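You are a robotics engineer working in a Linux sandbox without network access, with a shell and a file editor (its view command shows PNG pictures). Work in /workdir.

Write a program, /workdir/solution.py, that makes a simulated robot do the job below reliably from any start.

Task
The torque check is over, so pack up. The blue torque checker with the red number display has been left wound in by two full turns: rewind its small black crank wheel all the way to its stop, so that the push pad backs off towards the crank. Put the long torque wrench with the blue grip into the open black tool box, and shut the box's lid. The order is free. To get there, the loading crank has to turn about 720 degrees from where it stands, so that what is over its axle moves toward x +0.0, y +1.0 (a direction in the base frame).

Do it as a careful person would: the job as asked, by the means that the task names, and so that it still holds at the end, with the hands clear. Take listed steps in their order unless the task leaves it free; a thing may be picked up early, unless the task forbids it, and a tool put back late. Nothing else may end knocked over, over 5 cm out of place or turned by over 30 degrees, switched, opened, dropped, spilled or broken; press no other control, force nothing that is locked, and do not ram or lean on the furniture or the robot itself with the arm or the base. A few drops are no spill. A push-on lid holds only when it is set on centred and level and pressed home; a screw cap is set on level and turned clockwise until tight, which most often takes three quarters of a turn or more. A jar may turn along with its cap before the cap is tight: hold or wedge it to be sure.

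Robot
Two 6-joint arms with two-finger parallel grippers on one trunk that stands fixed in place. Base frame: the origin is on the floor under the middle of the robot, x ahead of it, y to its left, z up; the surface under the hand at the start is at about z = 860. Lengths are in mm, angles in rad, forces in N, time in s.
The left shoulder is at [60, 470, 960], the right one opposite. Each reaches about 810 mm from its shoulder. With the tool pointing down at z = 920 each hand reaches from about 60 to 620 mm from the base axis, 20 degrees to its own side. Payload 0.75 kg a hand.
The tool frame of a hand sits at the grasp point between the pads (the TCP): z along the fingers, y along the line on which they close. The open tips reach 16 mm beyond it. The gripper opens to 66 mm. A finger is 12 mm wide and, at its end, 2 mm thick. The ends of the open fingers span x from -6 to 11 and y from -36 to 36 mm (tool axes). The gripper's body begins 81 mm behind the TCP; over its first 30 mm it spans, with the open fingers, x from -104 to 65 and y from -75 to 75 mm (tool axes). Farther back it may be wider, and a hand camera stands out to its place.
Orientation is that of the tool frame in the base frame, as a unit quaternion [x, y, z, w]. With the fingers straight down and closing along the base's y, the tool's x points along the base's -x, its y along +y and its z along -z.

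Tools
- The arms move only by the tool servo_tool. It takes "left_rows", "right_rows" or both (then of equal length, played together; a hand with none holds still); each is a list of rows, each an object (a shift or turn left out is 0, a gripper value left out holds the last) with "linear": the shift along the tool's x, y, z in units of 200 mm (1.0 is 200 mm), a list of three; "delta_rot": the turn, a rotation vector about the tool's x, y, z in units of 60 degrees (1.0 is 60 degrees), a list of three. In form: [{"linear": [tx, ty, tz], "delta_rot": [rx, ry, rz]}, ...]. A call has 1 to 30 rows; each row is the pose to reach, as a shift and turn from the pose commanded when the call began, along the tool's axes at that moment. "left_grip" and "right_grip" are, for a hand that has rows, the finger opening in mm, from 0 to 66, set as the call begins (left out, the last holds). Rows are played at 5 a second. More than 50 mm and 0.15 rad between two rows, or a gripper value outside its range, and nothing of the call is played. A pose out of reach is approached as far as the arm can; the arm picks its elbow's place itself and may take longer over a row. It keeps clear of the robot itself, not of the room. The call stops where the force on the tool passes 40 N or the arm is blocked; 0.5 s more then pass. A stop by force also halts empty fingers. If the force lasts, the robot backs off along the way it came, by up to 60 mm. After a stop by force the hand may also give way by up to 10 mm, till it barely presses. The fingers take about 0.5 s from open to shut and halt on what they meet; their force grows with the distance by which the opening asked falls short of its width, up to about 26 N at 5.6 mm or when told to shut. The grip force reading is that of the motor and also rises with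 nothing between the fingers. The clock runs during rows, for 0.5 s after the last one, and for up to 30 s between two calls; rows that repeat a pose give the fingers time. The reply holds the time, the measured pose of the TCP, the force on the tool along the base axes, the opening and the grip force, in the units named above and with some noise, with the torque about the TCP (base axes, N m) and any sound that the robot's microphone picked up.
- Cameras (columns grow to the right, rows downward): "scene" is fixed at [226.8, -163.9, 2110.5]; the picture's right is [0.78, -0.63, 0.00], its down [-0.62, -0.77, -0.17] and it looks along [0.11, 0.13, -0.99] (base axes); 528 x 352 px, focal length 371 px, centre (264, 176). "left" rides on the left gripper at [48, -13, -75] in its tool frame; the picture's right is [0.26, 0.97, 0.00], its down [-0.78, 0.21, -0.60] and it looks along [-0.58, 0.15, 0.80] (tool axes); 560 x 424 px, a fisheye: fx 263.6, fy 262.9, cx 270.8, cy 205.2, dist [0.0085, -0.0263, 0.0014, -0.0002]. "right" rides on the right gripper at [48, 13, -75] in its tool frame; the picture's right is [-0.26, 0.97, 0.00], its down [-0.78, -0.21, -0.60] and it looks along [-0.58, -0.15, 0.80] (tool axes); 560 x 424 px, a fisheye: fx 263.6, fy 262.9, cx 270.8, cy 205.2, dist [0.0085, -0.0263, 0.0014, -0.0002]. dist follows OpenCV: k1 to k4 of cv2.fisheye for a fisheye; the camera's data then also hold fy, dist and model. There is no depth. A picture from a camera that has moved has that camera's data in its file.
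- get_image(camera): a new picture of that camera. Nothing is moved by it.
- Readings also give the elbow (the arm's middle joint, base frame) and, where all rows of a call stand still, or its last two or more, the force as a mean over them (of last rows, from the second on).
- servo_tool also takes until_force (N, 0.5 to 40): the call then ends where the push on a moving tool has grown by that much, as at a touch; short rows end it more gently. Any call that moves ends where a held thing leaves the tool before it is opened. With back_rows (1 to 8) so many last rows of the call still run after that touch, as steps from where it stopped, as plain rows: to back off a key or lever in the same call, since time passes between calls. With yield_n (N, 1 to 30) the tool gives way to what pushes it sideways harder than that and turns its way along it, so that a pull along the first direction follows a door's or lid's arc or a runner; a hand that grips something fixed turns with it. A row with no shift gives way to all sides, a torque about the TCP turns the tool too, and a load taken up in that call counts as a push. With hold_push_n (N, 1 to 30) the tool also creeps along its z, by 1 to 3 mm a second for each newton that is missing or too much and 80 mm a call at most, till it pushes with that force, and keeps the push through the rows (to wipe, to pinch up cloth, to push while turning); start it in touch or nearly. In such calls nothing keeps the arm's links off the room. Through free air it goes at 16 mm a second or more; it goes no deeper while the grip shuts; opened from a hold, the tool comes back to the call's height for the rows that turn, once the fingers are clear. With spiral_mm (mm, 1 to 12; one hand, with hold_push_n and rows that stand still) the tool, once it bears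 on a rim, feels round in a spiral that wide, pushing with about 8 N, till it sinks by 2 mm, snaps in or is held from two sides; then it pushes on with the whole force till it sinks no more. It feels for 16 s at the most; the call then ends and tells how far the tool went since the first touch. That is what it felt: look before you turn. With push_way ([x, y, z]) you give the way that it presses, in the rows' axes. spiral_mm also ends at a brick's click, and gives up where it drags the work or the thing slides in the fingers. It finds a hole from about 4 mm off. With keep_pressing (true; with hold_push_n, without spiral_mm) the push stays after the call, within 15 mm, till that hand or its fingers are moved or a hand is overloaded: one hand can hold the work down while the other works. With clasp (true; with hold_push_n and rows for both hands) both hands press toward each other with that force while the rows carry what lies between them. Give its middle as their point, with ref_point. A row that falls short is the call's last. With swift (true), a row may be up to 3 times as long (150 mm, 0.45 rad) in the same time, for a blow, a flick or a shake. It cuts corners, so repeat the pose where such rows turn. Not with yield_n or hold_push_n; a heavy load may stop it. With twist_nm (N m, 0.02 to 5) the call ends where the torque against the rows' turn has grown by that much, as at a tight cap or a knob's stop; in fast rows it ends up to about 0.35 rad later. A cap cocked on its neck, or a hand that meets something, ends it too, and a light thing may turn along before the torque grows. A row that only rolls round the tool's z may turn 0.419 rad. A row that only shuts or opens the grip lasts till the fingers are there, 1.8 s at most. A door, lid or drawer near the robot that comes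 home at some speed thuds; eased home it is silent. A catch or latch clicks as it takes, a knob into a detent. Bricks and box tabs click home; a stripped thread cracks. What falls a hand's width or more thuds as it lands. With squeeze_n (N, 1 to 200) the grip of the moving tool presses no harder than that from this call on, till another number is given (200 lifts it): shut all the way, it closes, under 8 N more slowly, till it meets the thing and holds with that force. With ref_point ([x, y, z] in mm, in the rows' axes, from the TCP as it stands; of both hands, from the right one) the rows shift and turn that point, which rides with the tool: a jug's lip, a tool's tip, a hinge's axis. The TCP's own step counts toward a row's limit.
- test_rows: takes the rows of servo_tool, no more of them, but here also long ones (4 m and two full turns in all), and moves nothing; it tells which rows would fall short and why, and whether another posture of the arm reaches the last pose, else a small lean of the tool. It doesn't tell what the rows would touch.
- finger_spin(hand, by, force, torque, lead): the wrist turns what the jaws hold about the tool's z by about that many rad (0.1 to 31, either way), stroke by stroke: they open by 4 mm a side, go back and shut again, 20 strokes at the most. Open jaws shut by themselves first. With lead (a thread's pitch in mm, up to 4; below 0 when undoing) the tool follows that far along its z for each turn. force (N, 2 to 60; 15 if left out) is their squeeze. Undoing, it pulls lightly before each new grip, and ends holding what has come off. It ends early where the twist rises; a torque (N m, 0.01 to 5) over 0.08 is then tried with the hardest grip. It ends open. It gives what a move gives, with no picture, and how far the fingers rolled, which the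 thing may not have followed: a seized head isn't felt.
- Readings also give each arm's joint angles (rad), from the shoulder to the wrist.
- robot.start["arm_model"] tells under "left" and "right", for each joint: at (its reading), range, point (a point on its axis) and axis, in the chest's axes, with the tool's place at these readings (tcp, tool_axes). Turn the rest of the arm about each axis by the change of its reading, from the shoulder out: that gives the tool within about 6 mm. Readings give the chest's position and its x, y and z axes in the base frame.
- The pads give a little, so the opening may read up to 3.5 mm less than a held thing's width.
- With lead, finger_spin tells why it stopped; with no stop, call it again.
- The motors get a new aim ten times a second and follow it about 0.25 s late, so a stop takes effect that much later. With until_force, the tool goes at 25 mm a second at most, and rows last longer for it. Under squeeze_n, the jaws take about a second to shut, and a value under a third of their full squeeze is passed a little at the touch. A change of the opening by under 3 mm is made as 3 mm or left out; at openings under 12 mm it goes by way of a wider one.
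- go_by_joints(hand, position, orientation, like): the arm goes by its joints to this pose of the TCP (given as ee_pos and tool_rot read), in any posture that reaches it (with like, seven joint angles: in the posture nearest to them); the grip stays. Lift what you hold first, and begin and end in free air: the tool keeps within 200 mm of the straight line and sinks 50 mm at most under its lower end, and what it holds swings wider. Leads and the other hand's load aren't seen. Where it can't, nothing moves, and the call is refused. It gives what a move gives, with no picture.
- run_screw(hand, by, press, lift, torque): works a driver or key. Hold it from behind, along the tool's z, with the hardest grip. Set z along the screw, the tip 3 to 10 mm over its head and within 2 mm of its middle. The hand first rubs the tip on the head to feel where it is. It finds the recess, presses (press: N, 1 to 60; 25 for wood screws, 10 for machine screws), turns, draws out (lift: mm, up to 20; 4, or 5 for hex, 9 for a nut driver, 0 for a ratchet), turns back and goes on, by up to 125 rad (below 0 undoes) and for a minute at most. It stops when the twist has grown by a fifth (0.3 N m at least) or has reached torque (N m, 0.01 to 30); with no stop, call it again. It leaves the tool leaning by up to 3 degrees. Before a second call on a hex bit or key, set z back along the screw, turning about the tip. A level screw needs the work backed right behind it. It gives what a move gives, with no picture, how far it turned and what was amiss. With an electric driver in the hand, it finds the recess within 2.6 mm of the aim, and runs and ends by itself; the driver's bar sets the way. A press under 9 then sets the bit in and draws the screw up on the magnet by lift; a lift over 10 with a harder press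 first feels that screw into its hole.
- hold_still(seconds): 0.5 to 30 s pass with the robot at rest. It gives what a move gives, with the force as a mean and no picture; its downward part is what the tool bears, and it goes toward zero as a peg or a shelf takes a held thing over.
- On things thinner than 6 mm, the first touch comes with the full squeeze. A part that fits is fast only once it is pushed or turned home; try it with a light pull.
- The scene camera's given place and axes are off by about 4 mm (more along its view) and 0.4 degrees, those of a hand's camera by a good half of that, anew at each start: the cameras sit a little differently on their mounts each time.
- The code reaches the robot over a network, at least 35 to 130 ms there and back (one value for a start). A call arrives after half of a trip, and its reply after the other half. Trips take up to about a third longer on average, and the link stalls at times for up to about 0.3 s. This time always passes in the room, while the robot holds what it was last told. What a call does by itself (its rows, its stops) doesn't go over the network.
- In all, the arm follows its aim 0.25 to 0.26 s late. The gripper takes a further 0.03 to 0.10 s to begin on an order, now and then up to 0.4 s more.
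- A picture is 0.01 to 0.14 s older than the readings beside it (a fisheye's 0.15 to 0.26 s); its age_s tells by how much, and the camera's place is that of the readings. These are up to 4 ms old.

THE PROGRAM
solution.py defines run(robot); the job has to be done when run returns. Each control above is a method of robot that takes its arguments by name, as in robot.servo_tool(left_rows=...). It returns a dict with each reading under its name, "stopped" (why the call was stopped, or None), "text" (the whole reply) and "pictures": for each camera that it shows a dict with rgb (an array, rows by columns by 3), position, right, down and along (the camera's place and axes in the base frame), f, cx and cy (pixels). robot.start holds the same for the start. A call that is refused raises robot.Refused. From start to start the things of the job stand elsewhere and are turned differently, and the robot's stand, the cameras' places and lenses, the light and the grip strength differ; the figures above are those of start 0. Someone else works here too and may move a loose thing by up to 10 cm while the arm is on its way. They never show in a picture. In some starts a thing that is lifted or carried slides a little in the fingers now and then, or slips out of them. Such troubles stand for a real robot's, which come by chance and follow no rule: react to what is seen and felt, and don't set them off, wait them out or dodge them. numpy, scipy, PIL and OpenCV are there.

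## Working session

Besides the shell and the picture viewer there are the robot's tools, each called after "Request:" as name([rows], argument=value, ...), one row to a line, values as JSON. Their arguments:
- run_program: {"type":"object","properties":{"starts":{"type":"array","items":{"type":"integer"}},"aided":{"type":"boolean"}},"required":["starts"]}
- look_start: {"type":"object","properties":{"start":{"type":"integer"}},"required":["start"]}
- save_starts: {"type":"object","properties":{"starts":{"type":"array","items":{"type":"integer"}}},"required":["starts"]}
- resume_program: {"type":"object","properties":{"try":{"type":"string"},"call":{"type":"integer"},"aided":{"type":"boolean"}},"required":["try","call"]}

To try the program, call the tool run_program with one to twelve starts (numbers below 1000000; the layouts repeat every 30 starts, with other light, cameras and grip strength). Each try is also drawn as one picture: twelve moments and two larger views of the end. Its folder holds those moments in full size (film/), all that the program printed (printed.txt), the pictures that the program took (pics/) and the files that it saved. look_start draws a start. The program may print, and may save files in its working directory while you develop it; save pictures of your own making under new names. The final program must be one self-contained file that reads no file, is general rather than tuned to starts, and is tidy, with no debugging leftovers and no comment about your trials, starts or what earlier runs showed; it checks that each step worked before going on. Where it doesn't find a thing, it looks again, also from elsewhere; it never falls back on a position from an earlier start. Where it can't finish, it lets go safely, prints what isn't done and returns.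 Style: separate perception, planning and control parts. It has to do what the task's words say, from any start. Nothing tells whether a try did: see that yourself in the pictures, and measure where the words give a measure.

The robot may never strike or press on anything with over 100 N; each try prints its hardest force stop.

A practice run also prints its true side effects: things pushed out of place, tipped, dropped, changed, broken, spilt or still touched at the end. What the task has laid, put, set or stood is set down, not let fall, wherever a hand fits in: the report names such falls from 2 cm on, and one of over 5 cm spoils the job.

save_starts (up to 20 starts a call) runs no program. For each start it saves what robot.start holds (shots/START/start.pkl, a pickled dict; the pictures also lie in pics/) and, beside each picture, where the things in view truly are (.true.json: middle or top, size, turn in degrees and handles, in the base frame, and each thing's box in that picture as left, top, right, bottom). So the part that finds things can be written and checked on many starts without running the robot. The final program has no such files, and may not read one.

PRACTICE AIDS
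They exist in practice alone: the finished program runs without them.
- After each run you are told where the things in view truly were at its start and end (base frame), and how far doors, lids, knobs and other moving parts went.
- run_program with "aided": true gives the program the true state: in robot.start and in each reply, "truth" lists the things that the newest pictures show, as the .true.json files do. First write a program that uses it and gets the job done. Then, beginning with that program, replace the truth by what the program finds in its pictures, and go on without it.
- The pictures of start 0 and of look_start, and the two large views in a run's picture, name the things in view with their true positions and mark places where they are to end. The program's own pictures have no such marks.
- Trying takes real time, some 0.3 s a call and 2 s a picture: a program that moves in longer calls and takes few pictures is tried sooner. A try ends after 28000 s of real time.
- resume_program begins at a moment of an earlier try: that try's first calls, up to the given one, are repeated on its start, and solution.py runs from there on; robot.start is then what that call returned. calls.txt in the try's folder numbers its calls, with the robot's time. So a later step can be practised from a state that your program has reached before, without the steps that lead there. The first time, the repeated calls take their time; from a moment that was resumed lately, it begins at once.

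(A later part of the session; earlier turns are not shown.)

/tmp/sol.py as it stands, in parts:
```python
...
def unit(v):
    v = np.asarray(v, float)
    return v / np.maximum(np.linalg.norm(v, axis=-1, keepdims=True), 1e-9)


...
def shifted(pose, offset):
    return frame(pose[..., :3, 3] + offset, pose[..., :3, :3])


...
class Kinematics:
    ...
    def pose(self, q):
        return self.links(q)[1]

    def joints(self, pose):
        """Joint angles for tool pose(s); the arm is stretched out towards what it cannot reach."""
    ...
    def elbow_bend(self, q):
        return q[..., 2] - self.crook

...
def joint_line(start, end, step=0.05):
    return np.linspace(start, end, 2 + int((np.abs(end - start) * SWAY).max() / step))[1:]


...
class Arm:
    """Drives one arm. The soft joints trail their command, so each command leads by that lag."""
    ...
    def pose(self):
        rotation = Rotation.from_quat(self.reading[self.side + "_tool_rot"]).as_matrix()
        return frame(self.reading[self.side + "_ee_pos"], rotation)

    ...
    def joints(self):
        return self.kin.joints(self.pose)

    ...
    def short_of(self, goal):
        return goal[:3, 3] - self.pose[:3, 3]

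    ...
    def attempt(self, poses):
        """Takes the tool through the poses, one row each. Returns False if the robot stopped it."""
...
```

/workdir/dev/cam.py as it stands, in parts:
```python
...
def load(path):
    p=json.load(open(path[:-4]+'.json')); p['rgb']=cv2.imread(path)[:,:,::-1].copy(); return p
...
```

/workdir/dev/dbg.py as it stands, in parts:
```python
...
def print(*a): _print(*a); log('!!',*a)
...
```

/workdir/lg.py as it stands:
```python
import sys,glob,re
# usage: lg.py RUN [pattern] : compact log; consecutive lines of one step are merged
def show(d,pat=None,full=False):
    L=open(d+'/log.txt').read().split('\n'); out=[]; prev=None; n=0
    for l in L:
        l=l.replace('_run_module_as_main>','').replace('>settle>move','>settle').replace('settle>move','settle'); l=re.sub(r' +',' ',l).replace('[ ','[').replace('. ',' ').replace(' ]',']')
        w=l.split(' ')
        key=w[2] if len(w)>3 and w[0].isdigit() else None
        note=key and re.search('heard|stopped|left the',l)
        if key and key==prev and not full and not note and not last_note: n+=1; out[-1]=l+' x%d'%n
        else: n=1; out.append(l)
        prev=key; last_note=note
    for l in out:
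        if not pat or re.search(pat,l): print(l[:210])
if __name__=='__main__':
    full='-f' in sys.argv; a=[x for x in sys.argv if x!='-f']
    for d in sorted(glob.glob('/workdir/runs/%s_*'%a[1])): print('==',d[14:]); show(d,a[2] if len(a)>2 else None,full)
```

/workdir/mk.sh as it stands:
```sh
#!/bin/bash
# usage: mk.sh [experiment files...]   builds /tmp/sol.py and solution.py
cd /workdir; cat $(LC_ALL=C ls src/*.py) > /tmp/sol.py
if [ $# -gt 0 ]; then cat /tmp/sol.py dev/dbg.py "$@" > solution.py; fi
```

```bash
cd /workdir && python lg.py 013 | awk '/==/{p=($2=="013_start7")} p' | head -40; echo; python lg.py 013 | awk '/==/{p=($2=="013_start6")} p' | head -90
```

```text
== 013_start7
 # find_box [381.4 -53.8 860] -96.9 lid 106 w122 q0.65 w82 q0.22 
 # find_checker [509.1 423.7 915] -0.2 w232 q0.61 
 # find_wrench [451.7 -375.2 873] 166.7 w82 q0.59 w0 q0.00 
 # plan_pick 22 right z[-0.14 0 -0.99] x[1 -0 -0.1]
6 r transfer>take>grip 4 [300.5 -470 1157.9] o49.9 F [-3 -1 -3] e1.39 W[465, -382, 873] 166/0 B[395, -60] -97 L105.0
8 r take>travel>travel 8 [441.3 -371.7 985] o49.9 F [2 0 6] e1.55 W[465, -382, 873] 166/0 B[395, -60] -97 L105.0
 # find_box [381.7 -53.7 860] -96.9 lid 105 w122 q0.65 w82 q0.22 
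 # find_wrench [450.6 -375.4 873] 166.7 w51 q0.57 w0 q0.00 
12 r take>settle 4 [439.9 -371.2 930.6] o49.9 F [1 2 7] e1.68 W[465, -382, 873] 166/0 B[395, -60] -97 L105.0
 # find_box [381.6 -53.6 860] -96.9 lid 106 w122 q0.65 w82 q0.22 
 # find_wrench [445.4 -374.7 873] 166.4 w46 q0.48 w0 q0.00 
 # sight_lying_wrench [451.2 -377.6 873] 163.9 w62 q0.57 [-18.48 2.46 0 -0.05 0.04]
16 r take>settle 1 [438.9 -374.8 921.4] o49.9 F [2 2 7] e1.70 W[465, -382, 873] 166/0 B[395, -60] -97 L105.0
18 r transfer>take>grip 4 [438.9 -375.7 919.4] o40.2 F [-4 0 3] e1.70 W[465, -382, 873] 166/0 B[395, -60] -97 L105.0
19 r transfer>take>move 3 [440.6 -376.9 899.4] o40.2 F [3 2 7] e1.73 W[465, -382, 873] 166/0 B[395, -60] -97 L105.0
24 r transfer>take>touch_down 1 [439.3 -374.9 878.2] o39.8 F [-2 1 15] e1.76 W[465, -382, 873] 166/0 B[395, -60] -97 L105.0 x6
24 r take>touch_down>relax 1 [438.2 -375.3 878.5] o40.2 F [-10 -2 -3] e1.76 W[465, -382, 873] 166/0 B[395, -60] -97 L105.0
26 r transfer>take>grip 4 [438.6 -375.5 878.8] o26.9 F [-5 -1 -1] e1.76 W[465, -382, 873] 166/0 B[395, -60] -97 L105.0
27 r transfer>take>touch_down 1 [439.2 -376.1 878] o26.9 F [-7 0 11] e1.76 W[465, -382, 873] 166/0 B[395, -60] -97 L105.0
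28 r take>touch_down>relax 1 [439.3 -376.4 878.8] o26.9 F [-11 -3 -2] e1.76 W[465, -382, 873] 166/0 B[395, -60] -97 L105.0
29 r transfer>take>grip 4 [439.5 -376.5 878.9] o14.8 F [-8 -2 0] e1.75 W[464, -385, 873] 166/0 B[395, -60] -97 L105.0
32 r transfer>move 10 [440.4 -376.8 982.6] o14.4 F [1 1 -14] e1.54 W[462, -384, 965] 165/34 B[395, -60] -97 L105.0
40 r carry_over_box>travel>travel 39 [371.3 -162.2 1069.1] o14.4 F [11 9 4] e1.23 W[385, -148, 1051] -124/34 B[420, 182] -92 L105.0 stopped in row 3 (right hand): the force on the tool passed its limit at 40 N 
46 r put_back>travel>travel 25 [436.7 -374.2 992.3] o14.4 F [-15 -3 -7] e1.56 W[457, -381, 974] 165/38 B[420, 182] -92 L105.0
48 r transfer>put_back>move 8 [440.3 -373.2 902.6] o14.0 F [3 0 3] e1.73 W[464, -381, 895] 166/8 B[420, 182] -92 L105.0
53 r put_back>set_down>touch_down 1 [440 -371.9 877.5] o13.7 F [1 1 13] e1.77 W[464, -380, 874] 166/1 B[420, 182] -92 L105.0 x7
54 r set_down>touch_down>relax 1 [440.1 -369.4 878.1] o13.7 F [3 -1 -4] e1.76 W[464, -378, 874] 166/2 B[420, 182] -92 L105.0
55 r put_back>set_down>grip 4 [440 -365.5 879.2] o49.9 F [0 0 -6] e1.76 W[464, -377, 873] 166/0 B[420, 182] -92 L105.0
58 r transfer>put_back>move 10 [439.2 -374.7 994.8] o49.9 F [1 1 -8] e1.55 W[464, -377, 873] 166/0 B[420, 182] -92 L105.0
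!! Trouble: the right arm was stopped: stopped in row 3 (right hand): the force on the tool passed its limit at 40 N (the readings are from after the stop); the commanded pose is now the measured one
60 r go_home>travel>travel 8 [296.9 -472.4 1161.5] o49.9 F [2 2 -8] e1.40 W[464, -377, 873] 166/0 B[420, 182] -92 L105.0
 # find_box [406.4 187.2 860] -92.3 lid 106 w103 q0.47 w63 q0.27 
 # find_checker [509.5 424.3 915] -0.0 w131 q0.52 
 # find_wrench [447.7 -368.7 873] 166.6 w82 q0.59 w0 q0.00 
 # plan_pick -28 right z[-0.64 0 -0.77] x[0.8 -0 -0.6]
 # plan_sliding -16 ('right', array([0., 0., 4.]), array([0., 0., -1.]), array([86.2, 25.7, 0]))
!! Trouble: no hand has the room and reach to slide the wrench clear
 # find_box [406.4 187.1 860] -92.3 lid 105 w103 q0.48 w63 q0.26 
 # find_checker [509.6 424.2 915] -0.0 w131 q0.52 

== 013_start6
 # find_box [401.4 150.4 860] -100.2 lid 105 w103 q0.55 w82 q0.27 
 # find_checker [517.7 416.5 915] 0.0 w208 q0.55 
 # find_wrench [476.3 -183.2 873] -174.7 w82 q0.52 w0 q0.00 
 # plan_pick 11 right z[-0.64 0 -0.77] x[0.8 -0 -0.6]
5 r transfer>take>grip 4 [300.6 -470 1158.5] o49.9 F [1 -1 1] e1.39 W[480, -184, 873] -176/0 B[404, 151] -101 L105.0
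9 r take>travel>travel 16 [460.4 -187.3 983.3] o49.9 F [2 2 6] e1.58 W[480, -184, 873] -176/0 B[404, 151] -101 L105.0
 # find_box [401.7 150.4 860] -100.3 lid 105 w103 q0.56 w82 q0.28 
 # find_wrench None w59 q0.34 w0 q0.00 
!! Trouble: the wrench is not where it was
16 r go_home>travel>travel 17 [300.2 -467.3 1161.3] o49.9 F [2 0 -7] e1.38 W[480, -184, 873] -176/0 B[404, 151] -101 L105.0
 # find_box [401.6 150.3 860] -100.3 lid 105 w103 q0.56 w82 q0.28 
 # find_checker [517.8 416.6 915] 0.1 w207 q0.55 
 # find_wrench [476.2 -183.1 873] -174.7 w82 q0.52 w0 q0.00 
 # plan_pick 11 right z[-0.64 0 -0.77] x[0.8 -0 -0.6]
22 r transfer>take>grip 4 [299.7 -467.2 1163.1] o49.9 F [3 1 -4] e1.38 W[480, -184, 873] -176/0 B[404, 151] -101 L105.0
25 r take>travel>travel 16 [462.3 -186 979.9] o49.9 F [1 1 6] e1.58 W[480, -184, 873] -176/0 B[404, 151] -101 L105.0
 # find_box [401.9 150.5 860] -100.2 lid 105 w103 q0.57 w82 q0.29 
 # find_wrench None w59 q0.33 w0 q0.00 
31 r take>settle 1 [462.6 -184.2 930.1] o49.9 F [0 0 -10] e1.67 W[480, -184, 873] -176/0 B[404, 151] -101 L105.0 x3
 # find_box [401.7 150.5 860] -100.2 lid 105 w103 q0.55 w82 q0.27 
 # find_wrench [473.6 -183.3 873] -174.9 w40 q0.44 w0 q0.00 
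 # sight_lying_wrench None w65 q0.34 [-40.4 18.15 0 -0.1 -0.15]
35 r take>settle 1 [462.9 -185 922.2] o49.9 F [-1 1 6] e1.68 W[480, -184, 873] -176/0 B[404, 151] -101 L105.0
36 r transfer>take>grip 4 [462.6 -185.5 921.1] o40.0 F [0 2 6] e1.68 W[480, -184, 873] -176/0 B[404, 151] -101 L105.0
38 r transfer>take>move 3 [463.6 -185.3 899.9] o40.0 F [2 2 5] e1.70 W[480, -184, 873] -176/0 B[404, 151] -101 L105.0
44 r transfer>take>touch_down 1 [464.8 -185.8 876] o40.0 F [-2 -1 12] e1.72 W[480, -181, 873] -177/0 B[404, 151] -101 L105.0 x7
44 r take>touch_down>relax 1 [464.9 -186.2 876.2] o40.0 F [-5 -6 0] e1.72 W[480, -181, 873] -177/0 B[404, 151] -101 L105.0
46 r transfer>take>grip 4 [466.3 -187 877] o27.0 F [-2 -2 -1] e1.72 W[480, -175, 873] -177/0 B[404, 151] -101 L105.0
48 r transfer>take>touch_down 1 [468.4 -185.9 875.8] o27.3 F [-5 0 15] e1.72 W[480, -175, 873] -177/0 B[404, 151] -101 L105.0 x2
49 r take>touch_down>relax 1 [468.9 -186.5 876.1] o27.0 F [-5 -6 -1] e1.72 W[480, -175, 873] -177/0 B[404, 151] -101 L105.0
50 r transfer>take>grip 4 [469.5 -187.7 876.1] o15.8 F [-3 -2 0] e1.72 W[480, -171, 873] -177/0 B[404, 151] -101 L105.0
53 r transfer>move 10 [468.4 -188.6 976.5] o15.5 F [1 1 -14] e1.58 W[482, -174, 975] -176/4 B[404, 151] -101 L105.0
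62 r carry_over_box>travel>travel 37 [401.4 135.8 1076.8] o15.5 F [-18 -22 -10] e0.62 W[398, 162, 1076] -101/15 B[404, 151] -101 L105.0
64 r travel>settle 1 [398.8 139.1 1075.3] o15.5 F [5 7 -11] e0.63 W[395, 165, 1075] -102/15 B[404, 151] -101 L105.0 x3
 # find_box [403.5 150.2 860] -100.1 lid 104 w94 q0.55 w82 q0.27 
 # held_wrench_slide -6.700564996231222 w50 q0.74 [-6.7 -10.37 0 0.02 0]
68 r carry_over_box>travel>travel 2 [402 132.3 1059.8] o15.5 F [-14 -17 -9] e0.70 W[398, 158, 1059] -101/14 B[404, 151] -101 L105.0 stopped in row 2 (right hand): the force on the tool passed its limit at 40 N 
69 r carry_over_box>travel>travel 2 [402.4 134.7 1062.8] o15.5 F [1 2 0] e0.69 W[399, 161, 1062] -102/15 B[404, 151] -101 L105.0 stopped in row 2 (right hand): the force on the tool passed its limit at 40 N (th
70 r carry_over_box>travel>travel 2 [401.8 132.6 1057.3] o15.5 F [18 24 -16] e0.70 W[398, 159, 1056] -102/14 B[404, 151] -101 L105.0
71 r travel>settle 2 [400.7 133.2 1059.5] o15.5 F [-1 2 -1] e0.70 W[397, 159, 1059] -101/14 B[404, 151] -101 L105.0 stopped in row 2 (right hand): the force on the tool passed its limit at 40 N (the reading
72 r travel>settle 2 [402.4 134 1066.8] o15.5 F [17 21 -14] e0.68 W[399, 160, 1066] -102/15 B[404, 151] -101 L105.0
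73 r travel>settle 1 [400.2 133.7 1062.5] o15.5 F [-14 -16 -7] e0.69 W[397, 160, 1061] -102/14 B[404, 151] -101 L105.0 stopped in row 1 (right hand): the force on the tool passed its limit at 40 N (the reading
74 r travel>settle 2 [401.2 133.9 1064.1] o15.5 F [16 23 -12] e0.69 W[397, 160, 1063] -102/14 B[404, 151] -101 L105.0
75 r put_back>travel>travel 50 [398.9 132.3 1057] o15.5 F [-7 -10 -4] e0.70 W[396, 158, 1055] -103/12 B[404, 151] -101 L105.0 stopped in row 2 (right hand): the force on the tool passed its limit at 40 N (the r
76 r put_back>travel>travel 49 [382.7 132.2 1035.6] o15.5 F [-4 -7 -4] e0.72 W[381, 158, 1033] -106/6 B[404, 151] -101 L105.0 stopped in row 3 (right hand): the force on the tool passed its limit at 40 N (the r
78 r put_back>travel>travel 49 [376.9 131.4 1027.9] o15.5 F [-8 -12 -5] e0.74 W[375, 157, 1025] -107/4 B[404, 151] -101 L105.0 stopped in row 3 (right hand): the force on the tool passed its limit at 40 N (the 
79 r put_back>travel>travel 48 [360.4 128.6 1011.6] o15.5 F [-8 -11 -5] e0.75 W[360, 154, 1008] -112/3 B[404, 151] -101 L105.0 stopped in row 5 (right hand): the force on the tool passed its limit at 40 N (the 
80 r put_back>travel>travel 47 [358.6 128 1008.7] o15.5 F [3 6 2] e0.75 W[358, 153, 1005] -113/4 B[404, 151] -101 L105.0 stopped in row 4 (right hand): the force on the tool passed its limit at 40 N (the readin
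82 r put_back>travel>travel 46 [354.1 122.6 998.3] o15.5 F [-4 -7 -3] e0.77 W[355, 148, 993] -115/6 B[404, 151] -101 L105.0 stopped in row 3 (right hand): the force on the tool passed its limit at 40 N (the rea
83 r put_back>travel>travel 46 [351.7 120.4 991.2] o15.5 F [2 4 1] e0.78 W[353, 145, 986] -117/7 B[404, 151] -101 L105.0 stopped in row 3 (right hand): the force on the tool passed its limit at 40 N (the readin
84 r put_back>travel>travel 45 [344.2 115.2 983.9] o15.5 F [3 5 2] e0.79 W[346, 139, 978] -122/9 B[404, 151] -101 L105.0 stopped in row 4 (right hand): the force on the tool passed its limit at 40 N (the readin
85 r put_back>travel>travel 44 [344.3 111.5 980.6] o15.5 F [0 0 0] e0.80 W[347, 135, 975] -124/10 B[404, 151] -101 L105.0 stopped in row 3 (right hand): the force on the tool passed its limit at 40 N (the readi
87 r put_back>travel>travel 43 [342.3 108.8 982] o15.5 F [2 6 2] e0.81 W[345, 132, 977] -127/11 B[404, 151] -101 L105.0 stopped in row 3 (right hand): the force on the tool passed its limit at 40 N (the reading
88 r put_back>travel>travel 42 [340 104 984.4] o15.5 F [8 16 7] e0.83 W[344, 127, 980] -131/11 B[404, 151] -101 L105.0 stopped in row 4 (right hand): the force on the tool passed its limit at 40 N (the reading
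89 r put_back>travel>travel 41 [336.1 99.2 987.6] o15.5 F [2 7 1] e0.84 W[341, 122, 983] -135/11 B[404, 151] -101 L105.0 stopped in row 3 (right hand): the force on the tool passed its limit at 40 N (the readin
90 r put_back>travel>travel 40 [333.4 95.9 988.2] o15.5 F [1 5 1] e0.86 W[339, 118, 984] -139/10 B[404, 151] -101 L105.0 stopped in row 3 (right hand): the force on the tool passed its limit at 40 N (the readin
92 r put_back>travel>travel 39 [328.8 86.3 999.6] o15.5 F [0 2 -1] e0.89 W[335, 108, 996] -142/10 B[404, 151] -101 L105.0 stopped in row 4 (right hand): the force on the tool passed its limit at 40 N (the readi
100 r put_back>travel>travel 38 [470 -185.5 1000.1] o15.5 F [-11 -10 -6] e1.57 W[484, -171, 999] -174/5 B[404, 151] -101 L105.0
102 r travel>settle 1 [469.1 -186.8 991] o15.5 F [2 0 1] e1.58 W[483, -172, 989] -174/6 B[404, 151] -101 L105.0 x2
104 r transfer>put_back>move 8 [469.5 -183.9 899.1] o15.5 F [2 0 3] e1.70 W[480, -167, 895] -173/7 B[404, 151] -101 L105.0
108 r put_back>set_down>touch_down 1 [470.9 -186.4 884.1] o15.5 F [0 1 2] e1.71 W[481, -169, 880] -173/5 B[404, 151] -101 L105.0 x4
109 r set_down>touch_down>relax 1 [470.7 -185.5 883.8] o15.5 F [-4 -4 -5] e1.71 W[481, -168, 880] -173/5 B[404, 151] -101 L105.0
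110 r put_back>set_down>grip 4 [471.7 -183.1 886] o50.5 F [-1 -2 -6] e1.71 W[481, -168, 873] -173/0 B[404, 151] -101 L105.0
113 r transfer>put_back>move 9 [471.8 -186 992.2] o50.5 F [1 1 -7] e1.57 W[481, -168, 873] -173/0 B[404, 151] -101 L105.0
!! Trouble: the right arm is held back
116 r go_home>travel>travel 16 [299.2 -475.6 1156.8] o50.5 F [2 1 -7] e1.41 W[481, -168, 873] -173/0 B[404, 151] -101 L105.0
 # find_box [401.7 150.4 860] -100.2 lid 105 w103 q0.56 w82 q0.29 
 # find_checker [517.7 416.5 915] 0.1 w208 q0.55 
 # find_wrench [479.5 -166.9 873] -171.6 w82 q0.52 w0 q0.00 
 # plan_pick 11 right z[-0.64 0 -0.77] x[0.8 -0 -0.6]
122 r transfer>take>grip 4 [298.5 -475.7 1158.7] o50.5 F [4 0 -2] e1.40 W[481, -168, 873] -173/0 B[404, 151] -101 L105.0
126 r take>travel>travel 17 [466.5 -168.4 992.9] o50.5 F [2 1 6] e1.54 W[481, -168, 873] -173/0 B[404, 151] -101 L105.0
 # find_box [401.8 150.5 860] -100.2 lid 105 w103 q0.56 w82 q0.29 
 # find_wrench None w60 q0.33 w0 q0.00 
131 r take>settle 1 [464.9 -168.4 932.2] o50.5 F [-6 -6 1] e1.63 W[481, -168, 873] -173/0 B[404, 151] -101 L105.0 x2
 # find_box [401.8 150.5 860] -100.2 lid 105 w103 q0.56 w82 q0.28 
 # find_wrench [474.5 -167.8 873] -171.7 w42 q0.41 w0 q0.00 
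 # sight_lying_wrench [481.3 -179.1 873] -179.2 w57 q0.38 [9.04 12.34 0 -0.13 -0.21]
136 r take>settle 1 [468.9 -178.9 921.6] o50.5 F [2 0 4] e1.62 W[481, -168, 873] -173/0 B[404, 151] -101 L105.0 x2
138 r transfer>take>grip 4 [467.2 -179.9 919.2] o40.3 F [2 1 4] e1.62 W[481, -168, 873] -173/0 B[404, 151] -101 L105.0
139 r transfer>take>move 3 [468.1 -178.2 897.7] o40.3 F [2 3 6] e1.64 W[481, -168, 873] -173/0 B[404, 151] -101 L105.0
145 r transfer>take>touch_down 1 [469 -178.1 875.7] o40.9 F [-5 0 11] e1.66 W[481, -168, 873] -173/0 B[404, 151] -101 L105.0 x7
146 r take>touch_down>relax 1 [468.9 -178 875.5] o40.9 F [-9 -6 0] e1.66 W[481, -168, 873] -173/0 B[404, 151] -101 L105.0
148 r transfer>take>grip 4 [469.4 -178.8 875.7] o27.0 F [-7 -5 -1] e1.66 W[481, -168, 873] -173/0 B[404, 151] -101 L105.0
149 r transfer>take>touch_down 1 [470.9 -178.3 875.8] o27.3 F [-2 -2 8] e1.66 W[481, -167, 873] -173/0 B[404, 151] -101 L105.0
149 r take>touch_down>relax 1 [470.9 -178.2 875.7] o27.3 F [-4 -5 -2] e1.66 W[481, -167, 873] -173/0 B[404, 151] -101 L105.0
151 r transfer>take>grip 4 [471 -178.3 875.8] o15.5 F [-7 -8 0] e1.66 W[481, -162, 873] -174/0 B[404, 151] -101 L105.0
154 r transfer>move 10 [469.6 -179.5 974.6] o15.5 F [1 1 -14] e1.51 W[482, -166, 974] -175/1 B[404, 151] -101 L105.0
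162 r carry_over_box>travel>travel 37 [399.5 134.9 1078.2] o15.5 F [-16 -22 -8] e0.63 W[395, 159, 1078] -97/19 B[404, 151] -101 L105.0Traceback (most recent call last):
  File "/workdir/lg.py", line 17, in <module>
    for d in sorted(glob.glob('/workdir/runs/%s_*'%a[1])): print('==',d[14:]); show(d,a[2] if len(a)>2 else None,full)
                                                                               ~~~~^^^^^^^^^^^^^^^^^^^^^^^^^^^^^^^^^^^
  File "/workdir/lg.py", line 14, in show
    if not pat or re.search(pat,l): print(l[:210])
                                    ~~~~~^^^^^^^^^
BrokenPipeError: [Errno 32] Broken pipe
```

```bash
cd /workdir && ls runs/013_start6 && sed -n 20,45p runs/013_start6/calls.txt | cut -c1-150; python lg.py 013 | awk '/==/{p=($2=="013_start6")} p' | sed -n '91,150p' | cut -c1-165 | awk 'NR<6 || NR%3==0'; ls dev
```

```text
calls.txt
film
film.png
log.txt
pics
printed.txt
solution.py
20 40.2 s servo_tool
21 41.1 s servo_tool
22 41.9 s servo_tool
23 42.7 s servo_tool
24 43.5 s servo_tool
25 44.5 s servo_tool
26 46.1 s servo_tool
27 46.9 s servo_tool
28 47.7 s servo_tool
29 48.6 s servo_tool
30 50.2 s servo_tool
31 52.8 s servo_tool
32 59.9 s servo_tool
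33 61.9 s servo_tool
34 62.7 s servo_tool
35 63.5 s servo_tool
36 64.4 s servo_tool
37 64.5 s get_image
38 67.7 s servo_tool
39 68.9 s servo_tool
40 70.0 s servo_tool
41 70.9 s servo_tool
42 72.0 s servo_tool
43 73.0 s servo_tool
44 74.0 s servo_tool
45 75.3 s servo_tool
165 r travel>settle 1 [398.3 138.1 1075.9] o15.5 F [20 26 1] e0.64 W[394, 162, 1076] -98/20 B[404, 151] -101 L105.0 x3
 # find_box [403 150.2 860] -100.1 lid 105 w94 q0.55 w82 q0.28 
 # held_wrench_slide -4.634387994333839 w50 q0.72 [-4.63 -10.9 0 0.05 0]
168 r carry_over_box>travel>travel 1 [400.2 133.7 1066.5] o15.5 F [-8 -11 -7] e0.68 W[395, 158, 1066] -98/19 B[404, 151] -101 L105.0 stopped in row 1 (right hand): t
169 r carry_over_box>travel>travel 2 [399.1 135.9 1071.2] o15.5 F [8 11 -12] e0.66 W[394, 160, 1071] -98/20 B[404, 151] -101 L105.0
170 r travel>settle 1 [399.4 135.6 1069.9] o15.5 F [3 5 0] e0.67 W[395, 160, 1070] -98/19 B[404, 151] -101 L105.0 stopped in row 1 (right hand): the force on the too
174 r travel>settle 1 [399.6 134.1 1069.2] o15.5 F [1 4 0] e0.68 W[395, 158, 1069] -98/19 B[404, 151] -101 L105.0 stopped in row 1 (right hand): the force on the too
 # find_box [402.8 150 860] -100.0 lid 105 w95 q0.55 w82 q0.27 
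181 r transfer>lay_in_box 17 [398.1 133.2 1045.1] o15.5 F [-16 -21 -10] e0.77 W[393, 157, 1045] -98/19 B[404, 151] -101 L105.0 stopped in row 3 (right hand): the for
188 r transfer>lay_in_box>back_out 18 [397.1 121 902.7] o15.5 F [-15 -21 -5] e0.75 W[393, 144, 897] -98/3 B[404, 151] -101 L105.0 stopped in row 4 (right hand): the 
191 r transfer>lay_in_box>back_out 16 [392.9 117.9 883.1] o15.5 F [-7 -11 -3] e0.84 W[388, 141, 877] -99/1 B[404, 151] -101 L105.0 stopped in row 3 (right hand): the
195 r transfer>lay_in_box>back_out 14 [390.8 116.6 883.4] o15.5 F [-4 -4 -2] e0.93 W[386, 140, 877] -99/0 B[404, 151] -101 L105.0 stopped in row 4 (right hand): the 
200 r put_back>travel>travel 33 [387.3 114 896.1] o15.5 F [0 3 -1] e0.83 W[385, 138, 892] -109/7 B[396, 156] -103 L105.0 stopped in row 3 (right hand): the force on 
204 r put_back>travel>travel 31 [388.1 108.2 893.5] o15.5 F [-1 2 -1] e0.85 W[387, 133, 890] -115/9 B[391, 159] -104 L105.0 stopped in row 3 (right hand): the force 
!! Trouble: the right arm was stopped: stopped in row 3 (right hand): the force on the tool passed its limit at 40 N (the readings are from after the stop); the comm
210 r go_home>travel>travel 25 [402 67.8 889.2] o15.2 F [-2 -5 0] e0.93 W[404, 93, 886] -121/3 B[384, 128] -103 L105.0 stopped in row 4 (right hand): the force on th
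214 r go_home>travel>travel 23 [402.2 32.6 884.9] o15.2 F [-5 -9 -2] e1.01 W[406, 59, 881] -120/3 B[387, 89] -101 L105.0 stopped in row 3 (right hand): the force on 
!! Trouble: the right arm was stopped: stopped in row 4 (right hand): the force on the tool passed its limit at 40 N (the readings are from after the stop); the comm
222 r go_home>travel>travel 21 [294.7 -465.6 1159.4] o19.8 F [12 5 4] e1.42 W[315, -460, 1142] -159/39 B[390, -198] -116 L105.0
 # find_checker [517.9 417 915] 0.2 w241 q0.61 
 # find_wrench None w82 q0.25 w58 q0.16 
243 l search>travel>travel 18 [249.5 247.8 1233.6] o66.0 F [-7 11 -18] e0.81 W[322, -458, 1138] -160/34 B[390, -199] -116 L105.0
249 l go_home>travel>travel 18 [301.2 469.8 1158.3] o66.0 F [11 -1 11] e1.39 W[321, -459, 1138] -160/34 B[390, -199] -116 L105.0
 # find_wrench None w0 q0.00 w0 q0.00 
cam.py
dbg.py
kin.py
lib0.py
none.py
offl.py
scenes.py
t_a.py
t_b.py
t_box.py
t_c.py
t_cal.py
t_cal2.py
t_cal3.py
t_cal4.py
t_chk.py
t_col.py
t_d.py
t_dbg.py
t_find.py
t_plan.py
t_rand.py
t_wr.py
t_zoom.py
x_lid.py
x_views.py
```

```bash
cd /workdir && python lg.py 013 'sight_crank|wind|!!' | awk '/==/{p=($2=="013_start5")} p' | cut -c1-170 | head -90
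```

```text
== 013_start5
!! Trouble: the wrench is not where it was
 # sight_crank [566.1 414.9 908.4] a0 true [570.0, 420.0, 915.0] w180 q0.53 [566.12 414.86 908.43 -0.02 0.06 0.05 -0.06]
530 l wind>settle 5 [523.9 418.8 951.2] o37.7 F [3 2 7] e1.41 C0.0 peg[-3 1.7 1]
532 l wind>grip 4 [522.9 416.2 948.5] o16.2 F [-1 0 4] e1.42 C0.8 peg[-4.5 2.6 -2.5]
534 l wind 4 [523 428.2 947.6] o15.9 F [-11 -6 4] e1.41 C19.8 peg[-4.2 3.2 -1.6]
 # sight_crank [564.3 414.1 909.7] a20 true [570.0, 420.0, 915.0] w177 q0.53 [564.34 414.07 909.75 -0.02 0.07 0.05 -0.06]
 # sight_crank [566.8 415.5 908.1] a18 true [570.0, 420.0, 915.0] w177 q0.53 [566.84 415.55 908.05 -0.02 0.06 0.05 -0.06]
561 l wind>settle 5 [523.6 430.8 948.9] o37.7 F [3 2 6] e1.41 C19.9 peg[-3.3 1.6 0.8]
564 l wind>grip 4 [523.2 428.5 947.2] o15.9 F [1 0 5] e1.41 C20.8 peg[-4.1 2.7 -1.8]
571 l wind 4 [525.6 438.2 889.5] o12.8 F [3 1 10] e1.48 C118.2 peg[-3.5 6.8 -13.4] x4
572 l wind>grip 4 [523.9 439.1 883.6] o27.8 F [0 0 5] e1.48 C118.4 peg[-5.9 3.1 -17.7]
574 l wind>settle 3 [524.3 452.6 899.9] o27.8 F [-3 -1 -10] e1.45 C116.3 peg[-2.6 -1.4 1.1]
576 l wind>grip 4 [525.1 449 904.3] o16.5 F [-2 -5 -1] e1.44 C116.0 peg[-1.4 3.9 3]
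580 l wind 4 [523.5 415.4 881] o17.1 F [13 9 -5] e1.51 C179.1 peg[-3.8 5.4 -1.2] x3
 # sight_crank [564.3 413.8 909.7] a-180 true [570.0, 420.0, 915.0] w179 q0.52 [564.31 413.78 909.67 -0.02 0.07 0.05 -0.06]
 # sight_crank [566.5 414.4 907.9] a-180 true [570.0, 420.0, 915.0] w175 q0.53 [566.5 414.39 907.92 -0.02 0.06 0.05 -0.06]
608 l wind>settle 4 [523.4 422.4 888.1] o38.0 F [2 1 6] e1.49 C180.2 peg[-2.2 2 8.7]
611 l wind>grip 4 [523.4 419.7 887.3] o16.2 F [0 1 6] e1.50 C178.9 peg[-2.5 4.9 6.1]
614 l wind 4 [522.5 398 889.4] o17.1 F [3 3 -16] e1.50 C213.7 peg[-4.2 4.3 2.2] x2
 # sight_crank [564.5 414.4 910.3] a-146 true [570.0, 420.0, 915.0] w177 q0.53 [564.47 414.43 910.32 -0.02 0.07 0.06 -0.06]
 # sight_crank [566.5 414.9 908] a-144 true [570.0, 420.0, 915.0] w179 q0.55 [566.47 414.9 908.03 -0.02 0.06 0.05 -0.06]
643 l wind>settle 5 [523.6 401.9 893.1] o37.7 F [0 0 5] e1.49 C214.6 peg[-2.2 2 7.5]
646 l wind>grip 4 [523.3 399.6 891.2] o16.8 F [1 0 5] e1.50 C212.4 peg[-2.8 4.4 5.2]
647 l wind 4 [522.5 399.5 891.5] o17.1 F [4 3 -15] e1.49 C213.1 peg[-3.8 4 4.7]
 # sight_crank [564.6 414.1 909.9] a-146 true [570.0, 420.0, 915.0] w179 q0.53 [564.58 414.05 909.85 -0.02 0.07 0.05 -0.06]
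 # sight_crank [566.8 414.8 907.9] a-146 true [570.0, 420.0, 915.0] w175 q0.53 [566.8 414.77 907.9 -0.01 0.06 0.05 -0.06]
678 l wind>settle 5 [522.9 405.8 895.7] o37.7 F [3 2 6] e1.50 C213.6 peg[-2.2 0.8 11.3]
681 l wind>grip 4 [522.6 403.1 895.2] o15.1 F [-1 0 6] e1.50 C211.9 peg[-2.7 3.4 10.5]
682 l wind 4 [523.1 401.3 897.3] o14.8 F [-1 5 -14] e1.49 C217.0 peg[-2.2 3 10.6]
 # sight_crank [564.6 413.9 909.9] a-142 true [570.0, 420.0, 915.0] w180 q0.52 [564.65 413.89 909.88 -0.01 0.07 0.05 -0.06]
 # sight_crank [566.5 414.7 907.7] a-142 true [570.0, 420.0, 915.0] w176 q0.52 [566.48 414.65 907.71 -0.02 0.06 0.05 -0.06]
713 l wind>settle 5 [523.9 405.3 899.3] o37.7 F [3 2 6] e1.48 C217.4 peg[-0.8 0.7 14.1]
716 l wind>grip 4 [523.4 402.3 897.2] o14.2 F [-1 1 4] e1.49 C215.0 peg[-1.7 3.7 11.3]
718 l wind 4 [523.3 403 903.6] o0.0 F [4 1 1] e1.48 C223.3 peg[-1.1 0.6 15.7] stopped in row 4 (left hand): the held thing left the tool; the commanded pose is now the 
!! Trouble: the peg slipped out of the fingers
 # sight_crank [566.4 414.9 907.7] a-132 true [570.0, 420.0, 915.0] w177 q0.51 [566.45 414.91 907.72 -0.01 0.06 0.05 -0.06]
745 l wind>settle 7 [521.5 390.1 887.2] o38.0 F [3 2 6] e1.52 C223.3 peg[-6.3 3.8 -4.4]
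748 l wind>grip 4 [521.6 388.1 885.7] o15.1 F [-7 -1 3] e1.52 C222.5 peg[-6.4 5.3 -5.8]
754 l wind 4 [521.2 416 956.1] o15.9 F [-8 -6 -7] e1.40 C350.3 peg[-4.7 1.5 7.1] x4
756 l wind>grip 4 [522.8 424.9 956.6] o27.8 F [-1 0 -4] e1.40 C351.4 peg[-2.5 -5.2 11.2]
757 l wind>settle 1 [524.2 421.7 958.5] o27.8 F [-3 1 -8] e1.39 C351.4 peg[-1 -1.6 11]
759 l wind>grip 4 [525.7 420.3 963.2] o0.0 F [4 0 1] e1.39 C348.2 peg[1.6 0.8 15.9] stopped in row 4 (left hand): the held thing left the tool; the commanded pose is now 
761 l wind 4 [522.5 440.8 953] o0.0 F [2 0 5] e1.40 C348.2 peg[-1.6 -22 18]
!! Trouble: the peg slipped out of the fingers
 # sight_crank [566 414.2 908.5] a-10 true [570.0, 420.0, 915.0] w176 q0.51 [566.02 414.19 908.53 -0.02 0.06 0.05 -0.06]
786 l wind>settle 5 [523.1 416.1 957.3] o38.0 F [2 2 7] e1.40 C348.2 peg[-2.3 1.5 9.3]
789 l wind>grip 4 [522.6 414.5 955.6] o15.9 F [6 2 8] e1.41 C348.2 peg[-3.2 2.1 7.1]
793 l wind 4 [525 456.8 940.5] o10.4 F [3 5 12] e1.41 C429.0 peg[0.4 2.9 12.9] x2
795 l wind 4 [524.6 456.6 918.1] o0.0 F [1 0 0] e1.44 C470.8 peg[0.4 4.4 15.1] stopped in row 4 (left hand): the held thing left the tool; the commanded pose is now the 
!! Trouble: the peg slipped out of the fingers
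!! Not done: the crank is not wound back to its stop
```

```bash
cd /workdir && cat > dev/x_fr.py <<'EOF'
def run(robot):
    arm=Arm(robot,'right'); kin=arm.kin
    arm.bias=np.array([0,-0.012,0,0,0,0.])
    P=shifted(arm.pose,25*Z); R=P[:3,:3]
    def rad_dir(P):
        w=P[:3,3]-P[:3,2]*kin.hand-kin.shoulder; return unit(w)
    d=rad_dir(P); P=shifted(P,-14*d)
    q0=kin.joints(P); print('bend',kin.elbow_bend(q0), 'inner', kin.elbow_bend(kin.joints(shifted(P,-30*d))))
    def go(goal,js):
        n=0
        for _ in range(6):
            qs=joint_line(arm.joints,kin.joints(goal),js)
            ok=arm.attempt(kin.pose(qs)); R=arm.reading
            print(' js %.3f'%js,len(qs),'ok' if ok else R['stopped'][:17],'e%.2f'%kin.elbow_bend(arm.joints),arm.short_of(goal).round(),np.round(R['right_force']),'t%.0f'%R['time_s'])
            if ok: break
    go(shifted(P,-30*d),0.01)
    for js in (0.005,0.01,0.02,0.035,0.05):
        print('out'); go(shifted(P,8*d),js)
        print('in'); go(shifted(P,-30*d),js)
EOF
./mk.sh dev/x_fr.py
```

```text
(no output)
```

Request:
resume_program(try="013_start6", call=36, aided=true)

```text
start 6: the program ran to its end; ended at 149 s after 29 calls; force stops 14, the hardest at 40 N; side effects: wrench is still touched; picture: runs/014_start6/film.png
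truly, at the start (base frame, mm): loading crank middle [508.0, 420.0, 919.0], turned to 720.0 degrees (shut 0.0, open 1080.0); torque wrench middle [480.0, -184.0, 873.0], turned -176.0 degrees; tool box middle [404.0, 151.0, 921.0], turned -101.0 degrees; tool box lid middle [575.0, 118.0, 1077.0], turned to 105.0 degrees (shut 0.0, open 105.0); torque checker push pad middle [624.0, 420.0, 919.0], slid to -0.0 (shut 0.0, open 26.0); red rag middle [453.0, -701.0, 861.0], its own corners [[324.0, -638.0, 861.0], [386.0, -825.0, 862.0], [575.0, -763.0, 861.0], [513.0, -576.0, 861.0]], 100% lying open; tool battery middle [550.0, -281.0, 892.0], turned -90.0 degrees
truly, at the end (base frame, mm): loading crank middle [508.0, 420.0, 919.0], turned to 720.0 degrees (shut 0.0, open 1080.0); torque wrench middle [379.0, 141.0, 983.0], turned -101.0 degrees; tool box middle [404.0, 151.0, 921.0], turned -101.0 degrees; tool box lid middle [575.0, 118.0, 1077.0], turned to 105.0 degrees (shut 0.0, open 105.0); torque checker push pad middle [624.0, 420.0, 919.0], slid to -0.0 (shut 0.0, open 26.0); tool battery middle [550.0, -281.0, 892.0], turned -90.0 degrees
truly, parts that move: loading crank turns from 0 (shut) to 1080 (open) degrees: 720 at the start, 720 to 720 on the way, 720 at the end; tool box lid turns from 0 (shut) to 105 (open) degrees: 105 at the start, 105 to 105 on the way, 105 at the end; torque checker push pad slides from 0 (shut) to 26 (open) mm: -0 at the start, -0 to -0 on the way, -0 at the end; thirty millimetre black bolt drawer slides from 0 (shut) to 126 (open) mm: 0 at the start, 0 to 0 on the way, 0 at the end; twelve millimetre black bolt drawer slides from 0 (shut) to 126 (open) mm: 0 at the start, 0 to 0 on the way, 0 at the end; twelve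 millimetre brass bolt drawer slides from 0 (shut) to 126 (open) mm: 0 at the start, 0 to 0 on the way, 0 at the end; thirty millimetre stainless bolt drawer slides from 0 (shut) to 126 (open) mm: 0 at the start, 0 to 0 on the way, 0 at the end
bend 0.6774773892243799 inner 0.9307667680326231
 js 0.010 30 stopped in row 3  e0.65 [-24. -32.  13.] [ -9. -11.  -7.] t65
 js 0.010 29 stopped in row 7  e0.71 [-19. -29.  35.] [-13. -17.  -8.] t67
 js 0.010 23 ok e0.93 [-2. -2. 12.] [17. 23. -3.] t72
out
 js 0.005 67 ok e0.58 [-0.  1. -1.] [-19. -25. -14.] t88
in
 js 0.005 70 ok e0.93 [-1. -1. 13.] [18. 23. -1.] t104
out
 js 0.010 35 ok e0.58 [-2.  1. -1.] [-18. -26. -14.] t112
in
 js 0.010 36 ok e0.93 [-1. -1. 13.] [18. 23. -3.] t121
out
 js 0.020 17 ok e0.58 [-0.  0. -1.] [-19. -24. -13.] t125
in
 js 0.020 18 ok e0.94 [-1. -1. 13.] [17. 24. -1.] t129
out
 js 0.035 10 ok e0.58 [ 0.  1. -1.] [-19. -24. -13.] t132
in
 js 0.035 10 stopped in row 4  e0.67 [-17. -25.  14.] [-15. -21. -12.] t133
 js 0.035 8 stopped in row 4  e0.74 [-15. -22.  41.] [-15. -19.  -9.] t134
 js 0.035 6 stopped in row 4  e0.81 [-12. -18.  61.] [-6. -7. -5.] t135
 js 0.035 5 stopped in row 4  e0.85 [-10. -14.  78.] [-14. -17.  -8.] t137
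 js 0.035 5 stopped in row 4  e0.88 [ -8. -12.  86.] [-6. -5. -4.] t138
 js 0.035 5 stopped in row 4  e0.91 [-6. -9. 93.] [ -8. -12.  -6.] t139
out
 js 0.050 7 ok e0.58 [-0.  1. -2.] [-18. -24. -13.] t141
in
 js 0.050 7 stopped in row 4  e0.67 [-19. -25.  18.] [-13. -18.  -9.] t142
 js 0.050 6 stopped in row 4  e0.75 [-15. -21.  43.] [-16. -20. -10.] t144
 js 0.050 4 stopped in row 3  e0.82 [-11. -17.  68.] [-14. -19.  -8.] t145
 js 0.050 4 stopped in row 3  e0.86 [ -8. -14.  83.] [-13. -17.  -7.] t146
 js 0.050 4 stopped in row 3  e0.90 [ -7. -10.  93.] [-12. -17.  -6.] t147
 js 0.050 4 stopped in row 3  e0.91 [ -7. -10.  95.] [-1.  2. -1.] t149
```

```bash
cd /workdir && ls runs/013_start5/pics | grep left | head -20; cat mont.py | head -20; python - <<'EOF'
import json,glob
for s in range(20):
    t=json.load(open(glob.glob('shots/%d/pics/*scene*.true.json'%s)[0]))
    if isinstance(t,dict): t=t.get('things',t)
    d={x['name']:x for x in t}
    c=d.get('loading crank'); b=d['tool box']; w=d['torque wrench']
    print(s,c and c['pivot'],b['centre'][:2],b['yaw'],w['centre'][:2],w['yaw'])
EOF
```

```text
000_left.json
000_left.png
327_left.json
327_left.png
340_left.json
340_left.png
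345_left.json
345_left.png
366_left.json
366_left.png
371_left.json
371_left.png
383_left.json
383_left.png
389_left.json
389_left.png
400_left.json
400_left.png
406_left.json
406_left.png
import sys,cv2,numpy as np
def mont(files,cols,out,scale=1.0,labels=None):
    ims=[cv2.imread(f) if isinstance(f,str) else f for f in files]
    ims=[cv2.resize(i,None,fx=scale,fy=scale,interpolation=cv2.INTER_CUBIC if scale>1 else cv2.INTER_AREA) for i in ims]
    h=max(i.shape[0] for i in ims); w=max(i.shape[1] for i in ims)
    rows=(len(ims)+cols-1)//cols
    M=np.zeros((rows*h,cols*w,3),np.uint8)
    for k,i in enumerate(ims):
        r,c=divmod(k,cols); M[r*h:r*h+i.shape[0],c*w:c*w+i.shape[1]]=i
        if labels: cv2.putText(M,str(labels[k]),(c*w+4,r*h+18),0,0.6,(0,255,255),2)
    cv2.imwrite(out,M)
if __name__=='__main__':
    mont(sys.argv[4:],int(sys.argv[2]),sys.argv[1],float(sys.argv[3]),[f.split('/')[-1][:-4] for f in sys.argv[4:]])
0 [470.0, 370.0, 915.0] [447.0, -216.0] -18.0 [414.0, -419.0] 0.0
1 [520.0, 420.0, 915.0] [421.0, -66.0] -74.0 [424.0, -356.0] 167.0
2 [520.0, 420.0, 915.0] [406.0, 97.0] 85.0 [420.0, -245.0] 0.0
3 [470.0, 470.0, 915.0] [329.0, 70.0] -90.0 [400.0, -204.0] 177.0
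4 [570.0, 270.0, 915.0] [440.0, 9.0] 91.0 [472.0, -353.0] 179.0
5 [570.0, 420.0, 915.0] [464.0, 134.0] -103.0 [514.0, -233.0] -168.0
6 [520.0, 420.0, 915.0] [404.0, 151.0] -101.0 [480.0, -184.0] -176.0
7 [520.0, 420.0, 915.0] [395.0, -60.0] -97.0 [465.0, -382.0] 166.0
8 [570.0, 420.0, 915.0] [424.0, 110.0] -88.0 [536.0, -183.0] 173.0
9 [470.0, 420.0, 915.0] [383.0, 160.0] 82.0 [441.0, -108.0] 177.0
10 [570.0, 370.0, 915.0] [470.0, -84.0] 79.0 [546.0, -415.0] -175.0
11 [470.0, 420.0, 915.0] [319.0, 112.0] 89.0 [399.0, -293.0] 100.0
12 [570.0, 420.0, 915.0] [414.0, 20.0] -90.0 [423.0, -383.0] -94.0
13 [520.0, 420.0, 915.0] [411.0, 2.0] -86.0 [456.0, -342.0] 179.0
14 [520.0, 320.0, 915.0] [363.0, -80.0] -90.0 [461.0, -389.0] 171.0
15 [520.0, 470.0, 915.0] [431.0, 106.0] -98.0 [515.0, -184.0] -13.0
16 [520.0, 420.0, 915.0] [456.0, -112.0] -35.0 [497.0, -413.0] 4.0
17 [520.0, 420.0, 915.0] [388.0, 107.0] 85.0 [410.0, -280.0] -76.0
18 [520.0, 220.0, 915.0] [431.0, -70.0] 58.0 [498.0, -350.0] -171.0
19 [520.0, 420.0, 915.0] [415.0, -48.0] -90.0 [442.0, -371.0] -5.0
```

```bash
cd /workdir && python mont.py v/a.png 2 1.0 runs/013_start5/pics/327_left.png runs/013_start5/pics/366_left.png runs/013_start5/film/$(ls runs/013_start5/film | sed -n 10p) runs/013_start4/film/$(ls runs/013_start4/film | sed -n 10p); ls runs/013_start5/film; grep -n "get_image" runs/013_start5/calls.txt | sed -n '18,30p'
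```

```text
00_0s.png
01_50s.png
02_134s.png
03_223s.png
04_318s.png
05_386s.png
06_477s.png
07_541s.png
08_627s.png
09_661s.png
10_766s.png
11_804s.png
97:97 178.3 s get_image
98:98 180.9 s get_image
119:119 206.0 s get_image
123:123 223.1 s get_image
125:125 227.3 s get_image
126:126 230.1 s get_image
148:148 260.9 s get_image
151:151 271.7 s get_image
153:153 275.8 s get_image
154:154 278.5 s get_image
175:175 303.4 s get_image
178:178 314.5 s get_image
180:180 318.3 s get_image
```

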